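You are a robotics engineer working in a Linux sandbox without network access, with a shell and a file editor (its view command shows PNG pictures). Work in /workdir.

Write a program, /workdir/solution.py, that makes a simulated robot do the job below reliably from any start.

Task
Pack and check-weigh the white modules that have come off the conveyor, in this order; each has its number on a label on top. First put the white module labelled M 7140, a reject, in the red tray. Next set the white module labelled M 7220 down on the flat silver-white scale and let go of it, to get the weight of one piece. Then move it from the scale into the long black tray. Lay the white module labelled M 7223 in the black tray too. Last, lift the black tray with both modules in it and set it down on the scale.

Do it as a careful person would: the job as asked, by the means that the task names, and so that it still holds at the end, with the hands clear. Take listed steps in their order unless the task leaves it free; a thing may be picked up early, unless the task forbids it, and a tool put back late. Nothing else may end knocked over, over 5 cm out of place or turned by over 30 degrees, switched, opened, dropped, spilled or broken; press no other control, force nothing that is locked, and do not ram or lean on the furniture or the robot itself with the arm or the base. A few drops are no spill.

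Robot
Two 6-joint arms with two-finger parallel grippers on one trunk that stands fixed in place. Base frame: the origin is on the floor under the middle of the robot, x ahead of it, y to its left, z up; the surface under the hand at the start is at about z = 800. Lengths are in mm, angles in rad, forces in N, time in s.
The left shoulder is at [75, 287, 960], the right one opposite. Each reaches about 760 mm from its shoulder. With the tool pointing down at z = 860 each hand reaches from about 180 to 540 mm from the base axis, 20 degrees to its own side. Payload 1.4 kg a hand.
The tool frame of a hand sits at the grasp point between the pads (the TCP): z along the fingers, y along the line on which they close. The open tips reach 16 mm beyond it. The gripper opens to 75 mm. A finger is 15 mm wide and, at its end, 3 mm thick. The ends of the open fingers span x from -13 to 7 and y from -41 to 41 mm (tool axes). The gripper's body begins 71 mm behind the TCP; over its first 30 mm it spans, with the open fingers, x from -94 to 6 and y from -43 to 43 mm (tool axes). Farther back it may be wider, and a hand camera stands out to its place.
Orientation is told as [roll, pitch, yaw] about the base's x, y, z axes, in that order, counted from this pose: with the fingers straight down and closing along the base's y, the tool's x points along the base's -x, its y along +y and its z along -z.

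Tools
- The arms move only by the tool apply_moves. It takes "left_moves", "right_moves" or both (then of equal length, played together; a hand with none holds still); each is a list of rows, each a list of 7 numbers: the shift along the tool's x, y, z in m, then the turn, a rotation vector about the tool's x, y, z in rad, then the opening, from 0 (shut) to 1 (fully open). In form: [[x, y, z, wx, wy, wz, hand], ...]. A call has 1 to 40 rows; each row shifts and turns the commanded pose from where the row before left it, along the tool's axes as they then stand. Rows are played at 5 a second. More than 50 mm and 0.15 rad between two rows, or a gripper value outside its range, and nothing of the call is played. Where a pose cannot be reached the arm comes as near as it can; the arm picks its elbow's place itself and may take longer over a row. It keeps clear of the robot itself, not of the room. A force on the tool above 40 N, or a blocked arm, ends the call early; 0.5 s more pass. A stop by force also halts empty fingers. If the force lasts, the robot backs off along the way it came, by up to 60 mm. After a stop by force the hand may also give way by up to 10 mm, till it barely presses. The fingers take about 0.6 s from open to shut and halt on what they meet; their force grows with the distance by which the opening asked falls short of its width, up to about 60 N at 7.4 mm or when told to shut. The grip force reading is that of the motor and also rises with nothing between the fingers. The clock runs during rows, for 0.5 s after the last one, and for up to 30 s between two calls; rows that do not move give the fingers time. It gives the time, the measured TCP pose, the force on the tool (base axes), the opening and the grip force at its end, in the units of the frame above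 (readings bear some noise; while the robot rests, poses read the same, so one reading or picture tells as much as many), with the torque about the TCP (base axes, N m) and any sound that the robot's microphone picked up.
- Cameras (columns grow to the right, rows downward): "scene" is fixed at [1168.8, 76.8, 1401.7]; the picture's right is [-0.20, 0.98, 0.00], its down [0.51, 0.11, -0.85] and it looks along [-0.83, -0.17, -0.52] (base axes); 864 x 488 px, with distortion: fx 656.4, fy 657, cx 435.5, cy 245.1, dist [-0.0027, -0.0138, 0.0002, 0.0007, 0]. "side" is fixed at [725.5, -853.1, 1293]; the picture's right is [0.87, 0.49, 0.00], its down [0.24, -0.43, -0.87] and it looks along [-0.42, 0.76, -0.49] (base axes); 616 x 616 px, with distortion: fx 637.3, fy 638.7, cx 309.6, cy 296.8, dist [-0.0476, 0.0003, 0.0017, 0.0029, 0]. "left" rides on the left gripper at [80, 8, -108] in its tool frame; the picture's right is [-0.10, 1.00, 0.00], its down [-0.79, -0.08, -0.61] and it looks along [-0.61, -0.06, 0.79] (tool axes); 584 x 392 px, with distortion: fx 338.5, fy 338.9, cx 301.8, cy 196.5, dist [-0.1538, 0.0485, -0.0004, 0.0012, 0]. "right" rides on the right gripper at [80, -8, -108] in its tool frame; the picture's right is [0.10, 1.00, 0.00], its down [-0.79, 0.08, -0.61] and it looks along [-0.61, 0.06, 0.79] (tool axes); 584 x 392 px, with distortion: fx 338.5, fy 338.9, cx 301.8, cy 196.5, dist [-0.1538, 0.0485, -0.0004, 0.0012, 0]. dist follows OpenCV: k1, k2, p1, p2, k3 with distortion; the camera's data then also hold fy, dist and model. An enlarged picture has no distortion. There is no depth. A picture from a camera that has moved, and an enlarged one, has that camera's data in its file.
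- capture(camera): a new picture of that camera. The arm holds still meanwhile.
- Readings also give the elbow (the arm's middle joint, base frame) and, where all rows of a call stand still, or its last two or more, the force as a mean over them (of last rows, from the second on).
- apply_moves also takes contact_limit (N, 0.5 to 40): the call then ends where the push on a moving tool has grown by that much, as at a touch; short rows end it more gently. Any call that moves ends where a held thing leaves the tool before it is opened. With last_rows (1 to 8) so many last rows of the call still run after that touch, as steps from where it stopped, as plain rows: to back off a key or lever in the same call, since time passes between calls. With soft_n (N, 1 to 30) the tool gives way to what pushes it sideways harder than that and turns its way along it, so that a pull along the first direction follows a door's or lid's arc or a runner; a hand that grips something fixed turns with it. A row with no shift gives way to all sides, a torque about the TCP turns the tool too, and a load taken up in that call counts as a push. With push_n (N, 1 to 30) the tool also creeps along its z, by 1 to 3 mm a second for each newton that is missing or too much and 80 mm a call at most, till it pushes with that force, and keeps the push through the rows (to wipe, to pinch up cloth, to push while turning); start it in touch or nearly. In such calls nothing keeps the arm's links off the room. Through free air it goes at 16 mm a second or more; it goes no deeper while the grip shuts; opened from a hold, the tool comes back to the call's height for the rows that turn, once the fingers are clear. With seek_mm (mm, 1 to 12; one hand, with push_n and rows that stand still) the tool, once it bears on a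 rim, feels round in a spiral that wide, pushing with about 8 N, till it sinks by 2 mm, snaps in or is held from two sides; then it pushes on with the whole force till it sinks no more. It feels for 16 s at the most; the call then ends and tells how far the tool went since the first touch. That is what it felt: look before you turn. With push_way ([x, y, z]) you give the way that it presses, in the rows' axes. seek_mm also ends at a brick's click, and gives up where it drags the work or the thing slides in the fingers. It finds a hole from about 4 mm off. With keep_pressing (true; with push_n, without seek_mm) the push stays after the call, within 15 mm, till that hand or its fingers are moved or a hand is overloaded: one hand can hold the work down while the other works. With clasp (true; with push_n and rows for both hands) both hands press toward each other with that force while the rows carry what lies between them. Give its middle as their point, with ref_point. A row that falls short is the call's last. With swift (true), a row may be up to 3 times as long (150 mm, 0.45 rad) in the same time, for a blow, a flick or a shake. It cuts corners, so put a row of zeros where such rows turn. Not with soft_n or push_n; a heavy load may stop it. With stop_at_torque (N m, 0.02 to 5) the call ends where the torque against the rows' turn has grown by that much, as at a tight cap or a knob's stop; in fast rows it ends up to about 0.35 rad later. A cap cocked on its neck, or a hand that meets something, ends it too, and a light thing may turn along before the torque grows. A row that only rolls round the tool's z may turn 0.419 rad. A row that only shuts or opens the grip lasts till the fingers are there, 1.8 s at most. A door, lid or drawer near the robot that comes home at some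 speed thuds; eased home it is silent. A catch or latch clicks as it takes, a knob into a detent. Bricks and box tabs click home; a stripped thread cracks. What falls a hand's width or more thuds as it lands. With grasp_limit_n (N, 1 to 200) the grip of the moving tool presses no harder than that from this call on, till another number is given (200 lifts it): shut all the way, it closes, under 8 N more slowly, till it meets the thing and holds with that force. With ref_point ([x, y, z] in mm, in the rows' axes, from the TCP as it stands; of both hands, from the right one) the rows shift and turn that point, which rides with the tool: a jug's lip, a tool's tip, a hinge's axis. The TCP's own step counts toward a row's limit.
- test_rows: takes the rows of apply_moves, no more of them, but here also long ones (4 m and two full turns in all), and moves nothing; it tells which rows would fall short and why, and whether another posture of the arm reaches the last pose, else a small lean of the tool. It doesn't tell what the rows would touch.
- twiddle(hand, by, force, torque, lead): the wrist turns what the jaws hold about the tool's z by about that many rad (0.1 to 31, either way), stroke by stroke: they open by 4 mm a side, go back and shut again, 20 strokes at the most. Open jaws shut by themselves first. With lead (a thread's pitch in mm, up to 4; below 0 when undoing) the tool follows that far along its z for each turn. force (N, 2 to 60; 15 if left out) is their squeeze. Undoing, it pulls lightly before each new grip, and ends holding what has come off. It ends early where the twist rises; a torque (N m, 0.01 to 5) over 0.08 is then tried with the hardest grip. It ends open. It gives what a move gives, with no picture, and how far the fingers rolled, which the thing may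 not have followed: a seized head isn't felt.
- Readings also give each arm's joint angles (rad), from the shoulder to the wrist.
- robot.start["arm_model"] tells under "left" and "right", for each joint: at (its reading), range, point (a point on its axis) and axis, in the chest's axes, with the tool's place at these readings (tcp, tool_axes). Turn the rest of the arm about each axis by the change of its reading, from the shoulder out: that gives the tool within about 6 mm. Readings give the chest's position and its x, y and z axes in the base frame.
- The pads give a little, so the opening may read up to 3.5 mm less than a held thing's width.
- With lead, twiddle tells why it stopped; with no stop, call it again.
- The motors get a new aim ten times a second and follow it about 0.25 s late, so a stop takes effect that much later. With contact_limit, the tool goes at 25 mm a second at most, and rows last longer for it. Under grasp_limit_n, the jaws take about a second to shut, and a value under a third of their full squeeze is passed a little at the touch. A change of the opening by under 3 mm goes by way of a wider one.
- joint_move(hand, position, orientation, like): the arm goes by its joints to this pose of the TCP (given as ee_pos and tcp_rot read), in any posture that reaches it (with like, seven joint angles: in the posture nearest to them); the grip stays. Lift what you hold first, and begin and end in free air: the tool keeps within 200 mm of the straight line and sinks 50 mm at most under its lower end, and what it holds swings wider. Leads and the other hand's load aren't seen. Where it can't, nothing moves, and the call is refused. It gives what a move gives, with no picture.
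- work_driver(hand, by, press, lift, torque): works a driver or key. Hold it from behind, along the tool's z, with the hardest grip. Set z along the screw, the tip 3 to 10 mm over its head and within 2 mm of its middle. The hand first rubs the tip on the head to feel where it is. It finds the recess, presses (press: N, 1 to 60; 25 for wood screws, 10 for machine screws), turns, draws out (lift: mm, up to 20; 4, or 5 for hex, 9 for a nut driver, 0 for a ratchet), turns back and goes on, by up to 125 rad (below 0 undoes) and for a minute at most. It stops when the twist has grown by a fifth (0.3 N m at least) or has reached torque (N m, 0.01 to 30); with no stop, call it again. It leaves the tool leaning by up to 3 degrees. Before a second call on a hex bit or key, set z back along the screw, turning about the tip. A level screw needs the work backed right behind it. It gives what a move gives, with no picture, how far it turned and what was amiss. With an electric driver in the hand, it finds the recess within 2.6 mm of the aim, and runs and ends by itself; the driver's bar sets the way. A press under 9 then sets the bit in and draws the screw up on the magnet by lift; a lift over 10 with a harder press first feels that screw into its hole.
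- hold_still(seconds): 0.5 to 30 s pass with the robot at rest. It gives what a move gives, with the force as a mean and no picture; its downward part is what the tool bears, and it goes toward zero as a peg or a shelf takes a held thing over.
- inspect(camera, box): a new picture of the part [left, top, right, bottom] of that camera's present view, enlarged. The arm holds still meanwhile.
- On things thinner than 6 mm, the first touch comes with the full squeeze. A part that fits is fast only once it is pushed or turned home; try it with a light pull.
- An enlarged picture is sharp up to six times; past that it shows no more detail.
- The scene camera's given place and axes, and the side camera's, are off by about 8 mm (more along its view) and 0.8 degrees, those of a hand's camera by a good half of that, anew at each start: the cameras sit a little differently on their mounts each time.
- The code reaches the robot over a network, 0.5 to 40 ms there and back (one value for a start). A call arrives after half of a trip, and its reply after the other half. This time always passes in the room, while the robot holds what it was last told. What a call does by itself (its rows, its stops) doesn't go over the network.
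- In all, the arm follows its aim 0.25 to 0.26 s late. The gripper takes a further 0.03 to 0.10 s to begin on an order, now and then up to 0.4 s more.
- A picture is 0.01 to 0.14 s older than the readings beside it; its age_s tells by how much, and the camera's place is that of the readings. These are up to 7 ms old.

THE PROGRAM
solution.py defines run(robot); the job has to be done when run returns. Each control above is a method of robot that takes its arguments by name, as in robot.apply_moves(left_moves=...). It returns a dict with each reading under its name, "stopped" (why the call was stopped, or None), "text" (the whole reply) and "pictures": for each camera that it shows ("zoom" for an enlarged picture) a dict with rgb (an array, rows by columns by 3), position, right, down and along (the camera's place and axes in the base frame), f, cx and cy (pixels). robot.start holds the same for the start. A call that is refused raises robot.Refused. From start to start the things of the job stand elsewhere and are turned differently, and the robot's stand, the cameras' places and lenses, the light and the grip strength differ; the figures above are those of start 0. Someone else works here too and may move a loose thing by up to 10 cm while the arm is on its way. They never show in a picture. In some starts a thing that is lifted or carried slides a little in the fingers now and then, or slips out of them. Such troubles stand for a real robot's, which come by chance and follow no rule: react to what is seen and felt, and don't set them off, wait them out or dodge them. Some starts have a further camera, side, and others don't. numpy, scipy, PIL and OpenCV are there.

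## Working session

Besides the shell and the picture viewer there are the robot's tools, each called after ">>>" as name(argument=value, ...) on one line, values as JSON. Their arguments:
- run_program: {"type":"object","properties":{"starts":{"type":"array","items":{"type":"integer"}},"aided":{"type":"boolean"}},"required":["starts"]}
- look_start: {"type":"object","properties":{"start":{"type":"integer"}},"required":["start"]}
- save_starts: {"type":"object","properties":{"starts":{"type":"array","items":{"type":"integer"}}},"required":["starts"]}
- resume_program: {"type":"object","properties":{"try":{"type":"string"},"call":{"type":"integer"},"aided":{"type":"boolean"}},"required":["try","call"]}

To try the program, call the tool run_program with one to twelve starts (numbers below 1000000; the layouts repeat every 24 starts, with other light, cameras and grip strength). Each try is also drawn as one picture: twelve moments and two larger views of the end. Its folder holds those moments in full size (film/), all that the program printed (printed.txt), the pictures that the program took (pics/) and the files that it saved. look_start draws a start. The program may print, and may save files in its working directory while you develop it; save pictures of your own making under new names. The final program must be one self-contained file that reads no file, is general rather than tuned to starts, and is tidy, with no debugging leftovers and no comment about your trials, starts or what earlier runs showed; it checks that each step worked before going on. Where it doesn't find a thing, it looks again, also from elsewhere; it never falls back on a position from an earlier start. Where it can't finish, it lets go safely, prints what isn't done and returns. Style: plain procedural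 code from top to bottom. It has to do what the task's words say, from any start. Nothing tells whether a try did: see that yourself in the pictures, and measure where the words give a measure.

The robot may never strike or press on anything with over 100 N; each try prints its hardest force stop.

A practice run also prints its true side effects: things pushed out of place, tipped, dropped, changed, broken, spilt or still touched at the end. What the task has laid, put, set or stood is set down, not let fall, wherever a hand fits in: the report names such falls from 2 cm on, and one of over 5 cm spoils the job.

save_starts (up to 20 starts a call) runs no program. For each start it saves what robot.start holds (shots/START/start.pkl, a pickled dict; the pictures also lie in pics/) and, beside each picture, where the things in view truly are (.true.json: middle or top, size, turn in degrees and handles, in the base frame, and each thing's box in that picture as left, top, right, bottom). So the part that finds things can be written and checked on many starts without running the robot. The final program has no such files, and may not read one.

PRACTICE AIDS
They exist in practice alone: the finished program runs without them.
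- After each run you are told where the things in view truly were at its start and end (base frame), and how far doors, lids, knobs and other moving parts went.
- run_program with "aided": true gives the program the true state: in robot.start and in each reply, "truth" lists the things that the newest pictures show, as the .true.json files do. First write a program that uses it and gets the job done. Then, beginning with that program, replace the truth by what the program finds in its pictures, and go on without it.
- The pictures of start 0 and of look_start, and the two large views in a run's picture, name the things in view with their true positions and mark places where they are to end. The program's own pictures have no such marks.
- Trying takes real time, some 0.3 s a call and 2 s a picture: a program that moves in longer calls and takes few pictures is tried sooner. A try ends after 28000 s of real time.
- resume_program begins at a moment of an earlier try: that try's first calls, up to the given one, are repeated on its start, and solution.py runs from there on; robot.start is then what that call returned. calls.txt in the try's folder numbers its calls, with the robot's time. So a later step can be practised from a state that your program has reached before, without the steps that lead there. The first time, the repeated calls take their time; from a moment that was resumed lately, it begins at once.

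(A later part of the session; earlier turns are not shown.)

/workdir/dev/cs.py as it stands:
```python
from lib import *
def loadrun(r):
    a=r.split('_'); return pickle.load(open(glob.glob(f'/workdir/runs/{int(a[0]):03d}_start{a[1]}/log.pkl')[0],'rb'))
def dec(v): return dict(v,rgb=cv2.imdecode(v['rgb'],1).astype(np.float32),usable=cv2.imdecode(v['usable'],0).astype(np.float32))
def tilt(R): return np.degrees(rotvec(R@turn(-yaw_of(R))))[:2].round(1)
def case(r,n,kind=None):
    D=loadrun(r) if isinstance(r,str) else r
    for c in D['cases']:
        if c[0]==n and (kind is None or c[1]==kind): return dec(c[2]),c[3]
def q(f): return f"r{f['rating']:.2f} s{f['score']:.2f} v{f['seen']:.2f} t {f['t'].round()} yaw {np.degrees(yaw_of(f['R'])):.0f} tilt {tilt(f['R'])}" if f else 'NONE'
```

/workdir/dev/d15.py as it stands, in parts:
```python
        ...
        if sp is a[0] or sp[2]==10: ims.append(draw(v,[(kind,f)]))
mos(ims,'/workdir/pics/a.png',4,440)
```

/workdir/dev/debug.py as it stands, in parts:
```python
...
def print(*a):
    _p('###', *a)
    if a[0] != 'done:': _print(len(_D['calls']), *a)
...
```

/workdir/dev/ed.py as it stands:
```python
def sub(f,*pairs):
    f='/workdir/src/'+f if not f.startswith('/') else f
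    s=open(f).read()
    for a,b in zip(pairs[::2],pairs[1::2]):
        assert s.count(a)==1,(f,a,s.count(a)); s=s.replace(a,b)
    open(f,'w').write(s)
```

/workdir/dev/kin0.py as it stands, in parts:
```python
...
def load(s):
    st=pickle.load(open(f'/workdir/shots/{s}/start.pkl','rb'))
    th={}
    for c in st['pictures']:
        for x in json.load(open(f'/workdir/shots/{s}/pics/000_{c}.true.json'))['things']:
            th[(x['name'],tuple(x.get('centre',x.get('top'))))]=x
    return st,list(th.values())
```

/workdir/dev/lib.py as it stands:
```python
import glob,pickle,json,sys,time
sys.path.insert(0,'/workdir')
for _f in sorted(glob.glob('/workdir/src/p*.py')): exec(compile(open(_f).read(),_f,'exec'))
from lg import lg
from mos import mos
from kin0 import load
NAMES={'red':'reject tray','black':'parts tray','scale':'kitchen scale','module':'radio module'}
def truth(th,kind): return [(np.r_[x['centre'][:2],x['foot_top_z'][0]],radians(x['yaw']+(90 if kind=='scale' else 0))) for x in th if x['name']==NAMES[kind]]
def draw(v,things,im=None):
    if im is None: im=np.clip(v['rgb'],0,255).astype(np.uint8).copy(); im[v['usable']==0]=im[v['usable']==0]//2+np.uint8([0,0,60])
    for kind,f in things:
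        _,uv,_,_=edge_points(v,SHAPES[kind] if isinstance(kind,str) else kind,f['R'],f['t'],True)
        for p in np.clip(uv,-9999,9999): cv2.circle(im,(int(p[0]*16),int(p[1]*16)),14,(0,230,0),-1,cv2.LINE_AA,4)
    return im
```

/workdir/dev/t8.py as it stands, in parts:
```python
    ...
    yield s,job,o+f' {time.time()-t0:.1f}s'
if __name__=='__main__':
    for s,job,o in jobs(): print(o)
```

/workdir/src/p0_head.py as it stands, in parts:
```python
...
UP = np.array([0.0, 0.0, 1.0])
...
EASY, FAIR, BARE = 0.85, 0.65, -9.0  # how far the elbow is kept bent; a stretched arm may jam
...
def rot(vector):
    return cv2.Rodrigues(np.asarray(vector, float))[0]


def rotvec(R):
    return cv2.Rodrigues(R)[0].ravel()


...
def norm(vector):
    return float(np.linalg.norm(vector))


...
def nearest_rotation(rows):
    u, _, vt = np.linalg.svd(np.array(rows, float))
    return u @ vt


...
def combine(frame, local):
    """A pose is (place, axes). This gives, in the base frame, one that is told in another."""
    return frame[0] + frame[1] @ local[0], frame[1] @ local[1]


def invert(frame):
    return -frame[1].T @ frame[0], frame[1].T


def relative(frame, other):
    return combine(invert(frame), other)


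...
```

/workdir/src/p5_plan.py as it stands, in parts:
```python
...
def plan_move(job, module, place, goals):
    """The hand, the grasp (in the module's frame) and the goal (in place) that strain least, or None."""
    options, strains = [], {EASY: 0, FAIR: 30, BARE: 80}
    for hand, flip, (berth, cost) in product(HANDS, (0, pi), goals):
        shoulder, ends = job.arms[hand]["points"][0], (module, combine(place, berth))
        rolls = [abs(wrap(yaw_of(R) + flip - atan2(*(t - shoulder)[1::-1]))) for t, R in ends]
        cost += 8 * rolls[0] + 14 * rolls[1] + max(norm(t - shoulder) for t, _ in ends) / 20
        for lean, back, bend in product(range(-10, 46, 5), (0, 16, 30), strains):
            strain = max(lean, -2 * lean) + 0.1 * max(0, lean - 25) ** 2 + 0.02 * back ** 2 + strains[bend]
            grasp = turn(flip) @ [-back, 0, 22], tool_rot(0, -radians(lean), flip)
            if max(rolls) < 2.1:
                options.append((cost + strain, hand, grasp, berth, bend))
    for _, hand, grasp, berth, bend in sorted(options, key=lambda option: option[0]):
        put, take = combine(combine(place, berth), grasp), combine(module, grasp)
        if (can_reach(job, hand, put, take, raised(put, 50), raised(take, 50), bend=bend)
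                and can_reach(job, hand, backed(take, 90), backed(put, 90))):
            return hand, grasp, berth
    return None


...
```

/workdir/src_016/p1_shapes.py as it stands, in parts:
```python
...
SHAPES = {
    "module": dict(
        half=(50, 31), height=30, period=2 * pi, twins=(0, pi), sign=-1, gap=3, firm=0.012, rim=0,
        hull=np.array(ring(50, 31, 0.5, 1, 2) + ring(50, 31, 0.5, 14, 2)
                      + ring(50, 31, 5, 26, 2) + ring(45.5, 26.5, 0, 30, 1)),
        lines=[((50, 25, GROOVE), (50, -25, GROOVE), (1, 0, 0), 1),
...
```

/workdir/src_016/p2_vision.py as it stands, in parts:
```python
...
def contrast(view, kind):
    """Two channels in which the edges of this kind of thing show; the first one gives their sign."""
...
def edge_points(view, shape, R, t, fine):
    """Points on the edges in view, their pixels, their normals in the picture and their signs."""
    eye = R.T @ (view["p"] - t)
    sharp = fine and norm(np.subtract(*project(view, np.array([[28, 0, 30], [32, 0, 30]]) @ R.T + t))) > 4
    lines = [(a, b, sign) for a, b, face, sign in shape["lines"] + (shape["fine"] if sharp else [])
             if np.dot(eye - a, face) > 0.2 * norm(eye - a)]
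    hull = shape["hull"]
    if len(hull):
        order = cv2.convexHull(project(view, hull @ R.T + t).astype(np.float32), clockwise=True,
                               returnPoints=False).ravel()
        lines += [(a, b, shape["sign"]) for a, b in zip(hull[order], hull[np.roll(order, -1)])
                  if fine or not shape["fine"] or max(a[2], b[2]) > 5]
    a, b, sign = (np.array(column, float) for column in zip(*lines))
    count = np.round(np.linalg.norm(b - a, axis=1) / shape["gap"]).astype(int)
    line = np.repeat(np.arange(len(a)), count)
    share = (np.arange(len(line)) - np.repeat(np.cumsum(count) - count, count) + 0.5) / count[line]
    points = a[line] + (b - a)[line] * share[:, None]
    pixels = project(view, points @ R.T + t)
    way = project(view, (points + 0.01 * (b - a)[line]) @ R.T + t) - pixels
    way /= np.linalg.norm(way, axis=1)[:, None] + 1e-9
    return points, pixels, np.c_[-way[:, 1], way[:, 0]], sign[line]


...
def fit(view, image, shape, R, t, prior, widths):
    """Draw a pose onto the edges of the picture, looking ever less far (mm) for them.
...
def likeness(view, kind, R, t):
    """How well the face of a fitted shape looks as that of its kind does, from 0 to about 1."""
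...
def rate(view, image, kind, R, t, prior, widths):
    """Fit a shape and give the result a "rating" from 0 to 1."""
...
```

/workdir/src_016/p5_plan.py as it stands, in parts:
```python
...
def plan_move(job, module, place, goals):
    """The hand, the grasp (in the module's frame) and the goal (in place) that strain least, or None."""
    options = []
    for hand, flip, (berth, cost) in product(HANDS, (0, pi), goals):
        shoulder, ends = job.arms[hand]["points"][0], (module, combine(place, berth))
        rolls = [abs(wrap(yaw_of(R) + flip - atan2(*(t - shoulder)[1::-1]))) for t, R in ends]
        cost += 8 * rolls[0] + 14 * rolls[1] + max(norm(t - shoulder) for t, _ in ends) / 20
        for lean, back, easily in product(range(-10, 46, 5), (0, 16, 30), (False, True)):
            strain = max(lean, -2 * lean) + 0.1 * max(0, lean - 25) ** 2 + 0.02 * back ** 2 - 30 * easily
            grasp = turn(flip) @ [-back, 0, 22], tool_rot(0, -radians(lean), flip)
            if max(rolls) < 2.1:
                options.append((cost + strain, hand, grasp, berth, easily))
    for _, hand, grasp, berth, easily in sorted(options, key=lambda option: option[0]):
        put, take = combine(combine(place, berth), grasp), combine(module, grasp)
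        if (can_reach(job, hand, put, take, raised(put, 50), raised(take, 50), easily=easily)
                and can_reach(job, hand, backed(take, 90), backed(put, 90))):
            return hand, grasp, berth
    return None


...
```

```bash
cd /workdir/dev && python3 - <<'E'
from ed import sub
sub('p5_plan.py','    options, strains = [], {EASY: 0, FAIR: 30, BARE: 80}\n','    options = []\n',
'(0, 16, 30), strains):','(0, 16, 30), (EASY, 0.75, FAIR, 0.5, BARE)):',
'''            strain = max(lean, -2 * lean) + 0.1 * max(0, lean - 25) ** 2 + 0.02 * back ** 2 + strains[bend]
''','''            strain = max(lean, -2 * lean) + 0.1 * max(0, lean - 25) ** 2 + 0.02 * back ** 2
            strain += 180 * min(EASY - bend, 0.6)
''')
E
cat /tmp/rp1.txt /tmp/rp2.txt | wc -l
cat > h1.py <<'E'
from cs import *
def lean(seat): 
    R=seat[1].T  # tool axes in thing
    return np.degrees(np.arcsin(-R[2,0]))
if __name__=='__main__':
  for d in sorted(glob.glob('/workdir/runs/*/held.pkl')):
    C=pickle.load(open(d,'rb')); o=d.split('/')[-2]
    for n,v,tool,first,before,after in C:
        a,b=invert(first)[0],invert(after)[0]
        if after is before or norm(after[0]-before[0])==0: o+=f' {n}:none'
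        elif norm(a-b)>6 or abs(lean(after)-lean(first))>3: o+=f' {n}:L{lean(first):.0f}{lean(after)-lean(first):+.0f}{(b-a).round().astype(int)}'.replace(' ','',0)
    print(len(C),re.sub(r'\s+',' ',o) if (re:=__import__('re')) else 0)
E
python3 h1.py | cut -c1-900
```

```text
13
12 013_start12
15 013_start3 131:L40+9[10 -2 -4] 211:L35+10[-5 4 8] 215:L35+9[-9 2 10] 218:L35+8[-11 2 11]
12 016_start25
27 016_start26 141:L25-1[ 4 -1 -5] 238:L36+14[9 3 7] 241:L36+23[18 1 16] 245:L36+41[24 0 20] 248:L36+41[24 -1 20] 253:L36+41[25 -1 20] 257:L36+31[23 -1 20]
12 016_start28 107:L25+3[ 0 -1 3] 138:L35+1[ 6 1 -3]
13 016_start29 144:L40-4[-4 -1 4] 148:L40-3[-9 -1 3] 151:L40-3[-9 0 5]
12 016_start32
53 016_start34 192:L45+1[-11 -2 -3] 196:L45+2[-11 -1 -6] 235:L45+21[-5 1 6] 241:L45+11[-5 0 18] 244:L45+14[-14 -2 20] 248:L45+27[-29 0 19] 301:L45+2[-8 1 -2] 309:L45+2[-9 1 -2] 364:L46+2[-10 0 -2] 446:L45+4[-2 4 -2] 450:L45+4[-2 4 -2] 454:L45+23[-4 5 6] 488:L45+19[4 0 2] 492:L45+19[4 0 2] 498:L45+19[3 0 3]
12 016_start37 108:L45+21[12 0 4] 155:L30+1[ 5 2 -3]
12 016_start38
12 016_start40 27:L15-1[-2 1 21] 31:L15-1[-3 0 22] 34:L15-1[-2 0 21] 85:L10-5[1 0 6]
12 016_start45 145:L40+10[ 2 -1 4]
15 016_start46
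```

```bash
cd /workdir/dev && cat > h2.py <<'E'
from h1 import *
def held(r):
    a=r.split('_'); return pickle.load(open(f'/workdir/runs/{int(a[0]):03d}_start{a[1]}/held.pkl','rb'))
if __name__=='__main__':
  ims=[]
  for x in sys.argv[1:]:
    r,n=x.split(':'); n,v,tool,first,before,after=[c for c in held(r) if c[0]==int(n)][0]; v=dec(v)
    t,R=combine(tool,first); t2,R2=combine(tool,after); img=contrast(v,'module'); sp=[10,4,10,.04,.2,.04]
    f=rate(v,img,'module',R,t,(R,t,sp),(7,4,2,1)); g=rate(v,img,'module',R2,t2,(R2,t2,sp),(1,))
    for y in (f,g):
        s=relative(tool,(y['t'],y['R'])); print(x,f"r{y['rating']:.2f} s{y['score']:.2f} v{y['seen']:.2f} like {likeness(v,'module',y['R'],y['t']):.2f} lean {lean(s):.0f}",invert(s)[0].round(),end=' | ')
        im=draw(v,[('module',y)])[40:330,170:500]; cv2.putText(im,x,(3,15),0,.5,(255,255,0),1); ims.append(im)
    print()
  mos(ims,'/workdir/pics/a.png',6,300)
E
python3 h2.py 13_3:131 13_3:211 16_26:238 16_34:235 16_34:454 16_34:488 16_37:108 16_40:27 16_45:145 16_34:192 16_29:148 16_28:138
```

```text
13_3:131 r0.15 s0.18 v0.79 like 0.90 lean 41 [ 2. -1. 20.] | 13_3:131 r0.15 s0.18 v0.83 like 0.90 lean 49 [ 7. -1. 16.] | 
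13_3:211 r0.17 s0.21 v0.76 like 0.90 lean 34 [-33.  -1.  21.] | 13_3:211 r0.52 s0.61 v0.84 like 0.90 lean 45 [-36.   2.  29.] | 
16_26:238 r0.25 s0.37 v0.82 like 0.72 lean 31 [-9.  0. 24.] | 16_26:238 r0.36 s0.43 v0.78 like 0.90 lean 51 [ 5.  3. 35.] | 
16_34:235 r0.35 s0.41 v0.79 like 0.90 lean 46 [23. -0. 22.] | 16_34:235 r0.61 s0.70 v0.87 like 0.90 lean 66 [23.  2. 27.] | 
16_34:454 r0.34 s0.41 v0.78 like 0.90 lean 46 [27. -2. 29.] | 16_34:454 r0.65 s0.75 v0.90 like 0.90 lean 69 [26.  1. 34.] | 
16_34:488 r0.43 s0.50 v0.82 like 0.90 lean 50 [26. -2. 24.] | 16_34:488 r0.49 s0.57 v0.87 like 0.90 lean 64 [33. -3. 24.] | 
16_37:108 r0.54 s0.64 v0.78 like 0.90 lean 44 [32.  2. 19.] | 16_37:108 r0.67 s0.77 v0.88 like 0.90 lean 65 [45. -1. 24.] | 
16_40:27 r0.00 s0.19 v0.87 like 0.00 lean 15 [-2.  1. 22.] | 16_40:27 r0.78 s0.80 v0.93 like 1.00 lean 14 [-4.  0. 46.] | 
16_45:145 r0.33 s0.40 v0.73 like 0.90 lean 41 [-13.  -2.  17.] | 16_45:145 r0.39 s0.47 v0.73 like 0.90 lean 50 [-14.  -4.  23.] | 
16_34:192 r0.61 s0.73 v0.78 like 0.90 lean 46 [29.  0. 20.] | 16_34:192 r0.62 s0.74 v0.78 like 0.90 lean 47 [19. -1. 19.] | 
16_29:148 r0.43 s0.53 v0.69 like 0.90 lean 40 [30.  1. 23.] | 16_29:148 r0.75 s0.83 v0.72 like 1.00 lean 37 [21. -0. 25.] | 
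16_28:138 r0.59 s0.65 v0.74 like 1.00 lean 35 [-13.   1.  20.] | 16_28:138 r0.60 s0.75 v0.69 like 0.90 lean 36 [-8.  2. 19.] | 
```

View /workdir/pics/a.png

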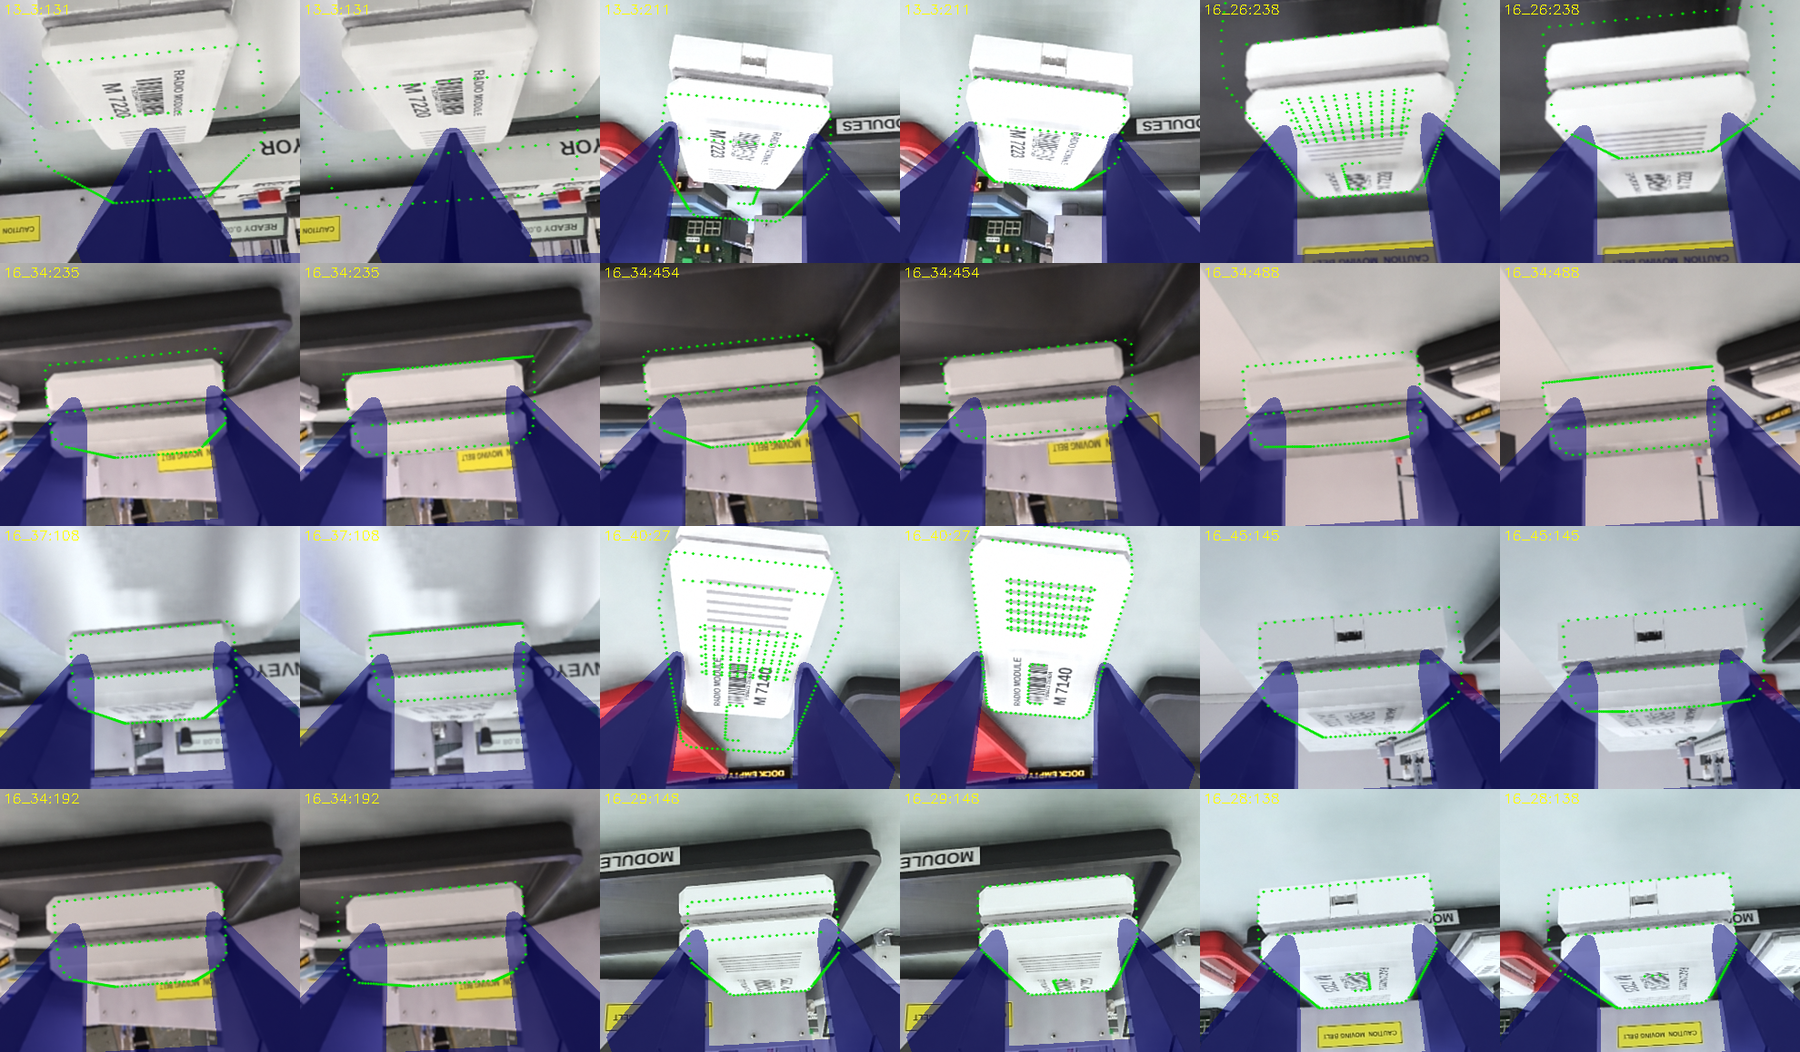

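```bash
cd /workdir/dev && python3 - <<'E'
from ed import sub
sub('p2_vision.py',
'''    count = np.round(np.linalg.norm(b - a, axis=1) / shape["gap"]).astype(int)
''','''    sight = (a + b) / 2 - eye
    across = np.linalg.norm(np.cross(b - a, sight), axis=1) / np.linalg.norm(sight, axis=1)
    length = np.minimum(np.linalg.norm(b - a, axis=1), 1.5 * across)  # an edge seen end on counts for less
    count = np.round(length / shape["gap"]).astype(int)
''')
E
cat > h3.py <<'E'
from h2 import *
def square(seat):
    t,R=seat
    R=nearest_rotation(R*[[1,0,1],[0,1,0],[1,0,1]]); return t*[1,0,1],R
def fit_seat(v,tool,seat,like=False):
    t,R=combine(tool,square(seat)); img=contrast(v,'module'); sp=[8,1.5,8,.015,.1,.015]; out=[]
    for ang in (0,-.2,.2):
      for sunk in (0,10,20):
        for way in ([UP] if sunk==0 else [UP,-tool[1][:,2]]):
          S=rot(ang*tool[1][:,1]); R1,t1=S@R,tool[0]+S@(t-tool[0])-sunk*way
          f=fit(v,img,SHAPES['module'],R1,t1,(R1,t1,sp),(7,4,2,1))
          f['rating']=f['score']*f['seen']**.3*(likeness(v,'module',f['R'],f['t']) if like else 1)
          f['credit']=f['rating']-.5*norm(rotvec(f['R']@R.T))-.003*norm(f['t']-t); out.append(f)
    return max(out,key=lambda f:f['credit'])
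if __name__=='__main__':
  for d in sorted(glob.glob('/workdir/runs/*/held.pkl')):
    C=pickle.load(open(d,'rb')); o=d.split('/')[-2][1:].replace('start',''); last=None; rs=[]
    for n,v,tool,first,before,after in C:
        if last is None or norm(last[0]-first[0])>0: seat=first
        last=first; f=fit_seat(dec(v),tool,seat); new=relative(tool,(f['t'],f['R'])); rs.append(f['rating'])
        a,b=invert(square(seat))[0],invert(new)[0]
        if f['rating']<.45 or norm(a-b)>6 or abs(lean(new)-lean(seat))>3: o+=f" {n}:r{f['rating']:.2f} L{lean(seat):.0f}{lean(new)-lean(seat):+.0f}({b[0]-a[0]:.0f},{b[2]-a[2]:.0f})"
        if f['rating']>.3: seat=new
    print(f'{np.median(rs):.2f}',o)
E
python3 h3.py
```

```text
0.76 13_12
0.77 13_15
0.67 13_17 115:r0.67 L24+3(0,1)
0.72 13_3 131:r0.28 L40-0(-1,10) 211:r0.62 L35-1(2,21)
0.75 16_25
0.78 16_26 238:r0.36 L36-5(-3,-3) 241:r0.34 L31-0(1,0) 245:r0.33 L31+0(-0,0) 248:r0.47 L31+8(5,-2) 257:r0.75 L37-3(10,4)
0.73 16_28
0.70 16_29 144:r0.66 L40-4(-2,5)
0.72 16_32
0.61 16_34 235:r0.60 L46+0(15,7) 297:r0.44 L45-1(-1,-1) 488:r0.38 L45+4(8,4) 498:r0.42 L50-0(4,0)
0.71 16_37
0.76 16_38
0.78 16_40 27:r0.79 L15-1(-2,22) 81:r0.57 L9-1(4,-5) 85:r0.78 L8-3(-1,7)
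0.71 16_43
0.76 16_45 145:r0.40 L40+0(-0,-1)
0.79 16_46 78:r0.66 L1-4(-2,-1)
```

```bash
cd /workdir/dev && python3 - <<'E'
from ed import sub
sub('/workdir/dev/h3.py','''    for ang in (0,-.2,.2):
      for sunk in (0,10,20):
        for way in ([UP] if sunk==0 else [UP,-tool[1][:,2]]):
          S=rot(ang*tool[1][:,1]); R1,t1=S@R,tool[0]+S@(t-tool[0])-sunk*way
''','''    for ang in (0,-.2,.2):
      for sunk in (0,-7,7,14,21):
        for along in (0,-12,12):
          S=rot(ang*tool[1][:,1]); R1,t1=S@R,tool[0]+S@(t+R@[along,0,-sunk]-tool[0])
''','''        if f['rating']>.3: seat=new
''','''        if f['rating']<.45 or norm(a-b)>6 or abs(lean(new)-lean(seat))>3:
            im=draw(dec(v),[('module',f)])[10:330,160:510]; cv2.putText(im,o.split()[0]+f':{n}',(3,15),0,.6,(255,0,0),2); ims.append(im)
        if f['rating']>.3: seat=new
''',"  for d in sorted","  ims=[]\n  for d in sorted")
open('h3.py','a').write("  mos(ims[:18],'/workdir/pics/a.png',6,290)\n")
E
time python3 h3.py
```

```text
0.76 13_12 162:r0.60 L35+1(6,-2) 166:r0.56 L36-1(-6,2)
0.77 13_15
0.71 13_17 115:r0.67 L24+3(0,1)
0.72 13_3 131:r0.30 L40+1(-1,16) 211:r0.63 L35+0(6,19)
0.75 16_25 71:r0.60 L5+1(3,-6)
0.79 16_26 238:r0.79 L36-2(14,-1)
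0.73 16_28 142:r0.64 L36+1(7,-2) 145:r0.63 L37-1(-7,2)
0.73 16_29 144:r0.66 L40-4(-3,5) 148:r0.73 L36+1(-7,-3)
0.74 16_32 154:r0.67 L41+1(7,-2) 157:r0.60 L42-1(-6,2)
0.65 16_34 235:r0.61 L46+0(15,7) 241:r0.64 L46+2(-16,-8) 297:r0.44 L45-1(-1,-1) 380:r0.67 L46+1(-11,-2) 384:r0.68 L47-1(10,2) 450:r0.66 L49+1(-11,-1) 454:r0.70 L50-1(10,1) 488:r0.54 L45+12(1,-11) 492:r0.55 L58-2(0,-7)
0.71 16_37
0.76 16_38 154:r0.77 L45-0(-6,-0)
0.78 16_40 27:r0.79 L15-1(-2,22) 132:r0.67 L40+1(8,-2)
0.71 16_43
0.76 16_45 145:r0.40 L40+0(-0,-1) 150:r0.64 L40+1(8,-2) 153:r0.58 L41-1(-6,1)
0.79 16_46
real	1m11.227s
user	1m9.982s
sys	0m0.712s
```

View /workdir/pics/a.png

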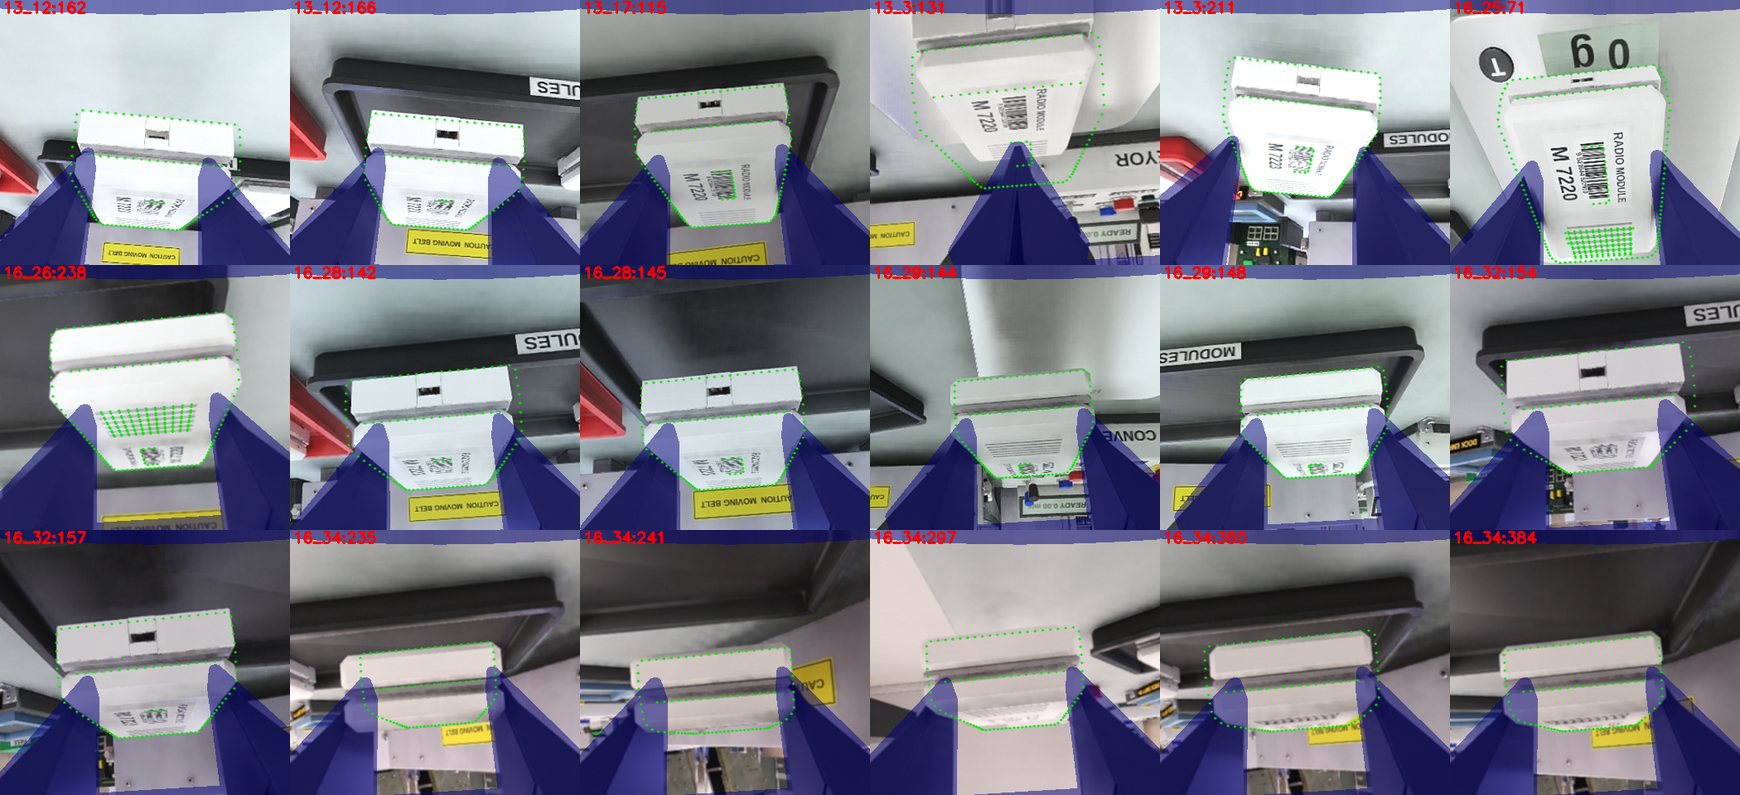

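```bash
cd /workdir && wc -l src/*.py dev/debug.py && cat src/p0_head.py src/p1_shapes.py
```

```text
   84 src/p0_head.py
   80 src/p1_shapes.py
  367 src/p2_vision.py
  139 src/p3_arm.py
  254 src/p4_look.py
  100 src/p5_plan.py
  367 src/p6_job.py
   61 dev/debug.py
 1452 total
"""Pack and check-weigh the radio modules. Lengths in mm, angles in rad, base frame."""
from itertools import product
from math import atan2, cos, pi, radians, sin
from types import SimpleNamespace

import cv2
import numpy as np

LABELS = REJECT, SAMPLE, SECOND = "7140", "7220", "7223"

TABLE = 800.0  # height of the table
BELT = 720.0  # x from which on the conveyor takes up the table
UP = np.array([0.0, 0.0, 1.0])
DOWN = np.diag([-1.0, 1.0, -1.0])
HANDS = ("left", "right")
ELBOW, WRIST = 2, 3  # among the six joints that move
TRAY_LIFT = np.array([-25.0, 0, 52])  # up, and in toward the robot
EASY, FAIR, BARE = 0.85, 0.65, -9.0  # how far the elbow is kept bent; a stretched arm may jam


class Setback(Exception):
    """Something went wrong that a new attempt may mend."""


# ---------------------------------------------------------------- geometry

def rot(vector):
    return cv2.Rodrigues(np.asarray(vector, float))[0]


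def rotvec(R):
    return cv2.Rodrigues(R)[0].ravel()


def turn(yaw):
    return rot([0, 0, yaw])


def yaw_of(R):
    return atan2(R[1, 0] - R[0, 1], R[0, 0] + R[1, 1])


def wrap(angle, period=2 * pi):
    return (angle + period / 2) % period - period / 2


def norm(vector):
    return float(np.linalg.norm(vector))


def tool_rot(roll, pitch, yaw):
    return turn(yaw) @ rot([0, pitch, 0]) @ rot([roll, 0, 0]) @ DOWN


def nearest_rotation(rows):
    u, _, vt = np.linalg.svd(np.array(rows, float))
    return u @ vt


def tilt_of(R):
    return float(np.arccos(np.clip(R[2, 2], -1, 1)))


def combine(frame, local):
    """A pose is (place, axes). This gives, in the base frame, one that is told in another."""
    return frame[0] + frame[1] @ local[0], frame[1] @ local[1]


def invert(frame):
    return -frame[1].T @ frame[0], frame[1].T


def relative(frame, other):
    return combine(invert(frame), other)


def raised(frame, by):
    return frame[0] + by * UP, frame[1]


def backed(tool, by):
    return tool[0] - by * tool[1][:, 2], tool[1]


# ---------------------------------------------------------------- what the things look like
# Each shape has its origin in the middle of its underside and x along its length.
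# "hull" spans its outline. "lines" are edges within it, (from, to, normal of the face, sign):
# with sign 1 the brighter side is on the right, with sign 0 it may be either.
# "twins" are the turns by which it looks nearly, but not quite, the same.

def ring(a, b, radius, z, n=4):
    corners = enumerate([(1, 1), (-1, 1), (-1, -1), (1, -1)])
    return [(sx * (a - radius) + radius * cos(w), sy * (b - radius) + radius * sin(w), z)
            for k, (sx, sy) in corners for w in np.linspace(k * pi / 2, (k + 1) * pi / 2, n)]


def loop(points, sign=1):
    return [(a, b, UP, sign) for a, b in zip(points, points[1:] + points[:1])]


def patch(x0, x1, y0, y1, z, sign=1):
    return loop([(x0, y0, z), (x1, y0, z), (x1, y1, z), (x0, y1, z)], sign)


def tray_shape(a, b, height, firm, twins):
    hull = ring(a, b, 10, height - 1) + ring(a, b, 10, height - 4) + ring(a - 2.5, b - 2.5, 7, 1)
    return dict(half=(a, b), height=height, period=pi, twins=twins, sign=1, gap=4, firm=firm, rim=9,
                hull=np.array(hull), lines=[], fine=[])


def finger_outline(side, opening):
    """Outline of one finger as its hand camera sees it, in tool axes."""
    y = opening / 2
    points = [(7.8, y + 21, -48.5), (7.8, y + 6.3, -13), (6.8, y + 2, 15.3),
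              (6.8, y, 15.3), (-5.7, y, 17), (-35.5, y, -24.5)]
    return (np.array(points) * [1, side, 1])[::side]


GROOVE = 18.5
SHAPES = {
    "module": dict(
        half=(50, 31), height=30, period=2 * pi, twins=(0, pi), sign=-1, gap=3, firm=0.012, rim=0,
        hull=np.array(ring(50, 31, 0.5, 1, 2) + ring(50, 31, 0.5, 14, 2)
                      + ring(50, 31, 5, 26, 2) + ring(45.5, 26.5, 0, 30, 1)),
        lines=[((50, 25, GROOVE), (50, -25, GROOVE), (1, 0, 0), 1),
               ((-50, -25, GROOVE), (-50, 25, GROOVE), (-1, 0, 0), 1),
               ((-44, 31, GROOVE), (44, 31, GROOVE), (0, 1, 0), 1),
               ((44, -31, GROOVE), (-44, -31, GROOVE), (0, -1, 0), 1)]
        + patch(-34, -2.5, -2, 6.5, 30.3)[1:],
        fine=[edge for x in 18 + 4.52 * np.arange(6) for edge in patch(x - 0.85, x + 0.85, -17, 17, 30)]),
    "red": tray_shape(72.5, 67.5, 25, 0.015, (0, pi / 2)),
    "black": tray_shape(145, 67.5, 22, 0.025, (0,)),
    "scale": dict(
        half=(110, 85), height=18, period=2 * pi, twins=(0, pi), sign=0, gap=4, firm=0.012, rim=0,
        hull=np.array(ring(110, 85, 20, 12, 5) + ring(110, 85, 20, 17, 5)),
        lines=patch(-98, -74, -30, 30, 18, 0)
        + loop([(x - 86, y - 55, z) for x, y, z in ring(9.5, 9.5, 9.5, 20, 3)[::3]]),
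        fine=[]),
}
# Where things are laid: height of the floor, its middle along x, and its half length and width.
FLOORS = {"red": (4, 0, 67.5, 62.5), "black": (4, 0, 140, 62.5), "scale": (18, 18, 73, 70)}
TITLES = {"red": "the red tray", "black": "the black tray", "scale": "the scale"}
# The print on a module's lid as blocks of ink: x from, x to, y from, y to, darkness.
PRINT = [(16, 43, -17, 17, 0.13), (-37.5, 1, 11, 14.6, 0.35), (-34, -2.5, -2.3, 6.6, 0.45),
         (-30, -6, -5, -2.3, 0.25), (-33, -26, -14.5, -7.8, 0.45), (-23, -3, -14.5, -7.8, 0.38)]
# The digits 0 to 9 as pen strokes through points "xy" of a grid.
DIGITS = ["40 11 04 05 18 49 59 88 95 94 81 50 40", "17 59 50 10 90", "17 28 49 69 88 97 85 22 10 90",
          "07 29 69 88 87 75 45 74 93 92 70 30 02", "70 79 69 03 02 92", "89 19 15 56 85 93 81 50 20 02",
          "88 59 28 05 03 11 40 71 93 85 56 25 03", "09 99 98 55 43 30",
          "45 16 18 49 88 86 45 13 01 40 91 83 45", "11 40 71 94 96 88 59 28 06 14 43 74 96"]


def kind_of(name):
    return name if name in SHAPES else "module"


def title(name):
    return TITLES.get(name, "module M " + name)


def body(name, frame):
    return SHAPES[kind_of(name)]["hull"] @ frame[1].T + frame[0]
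```

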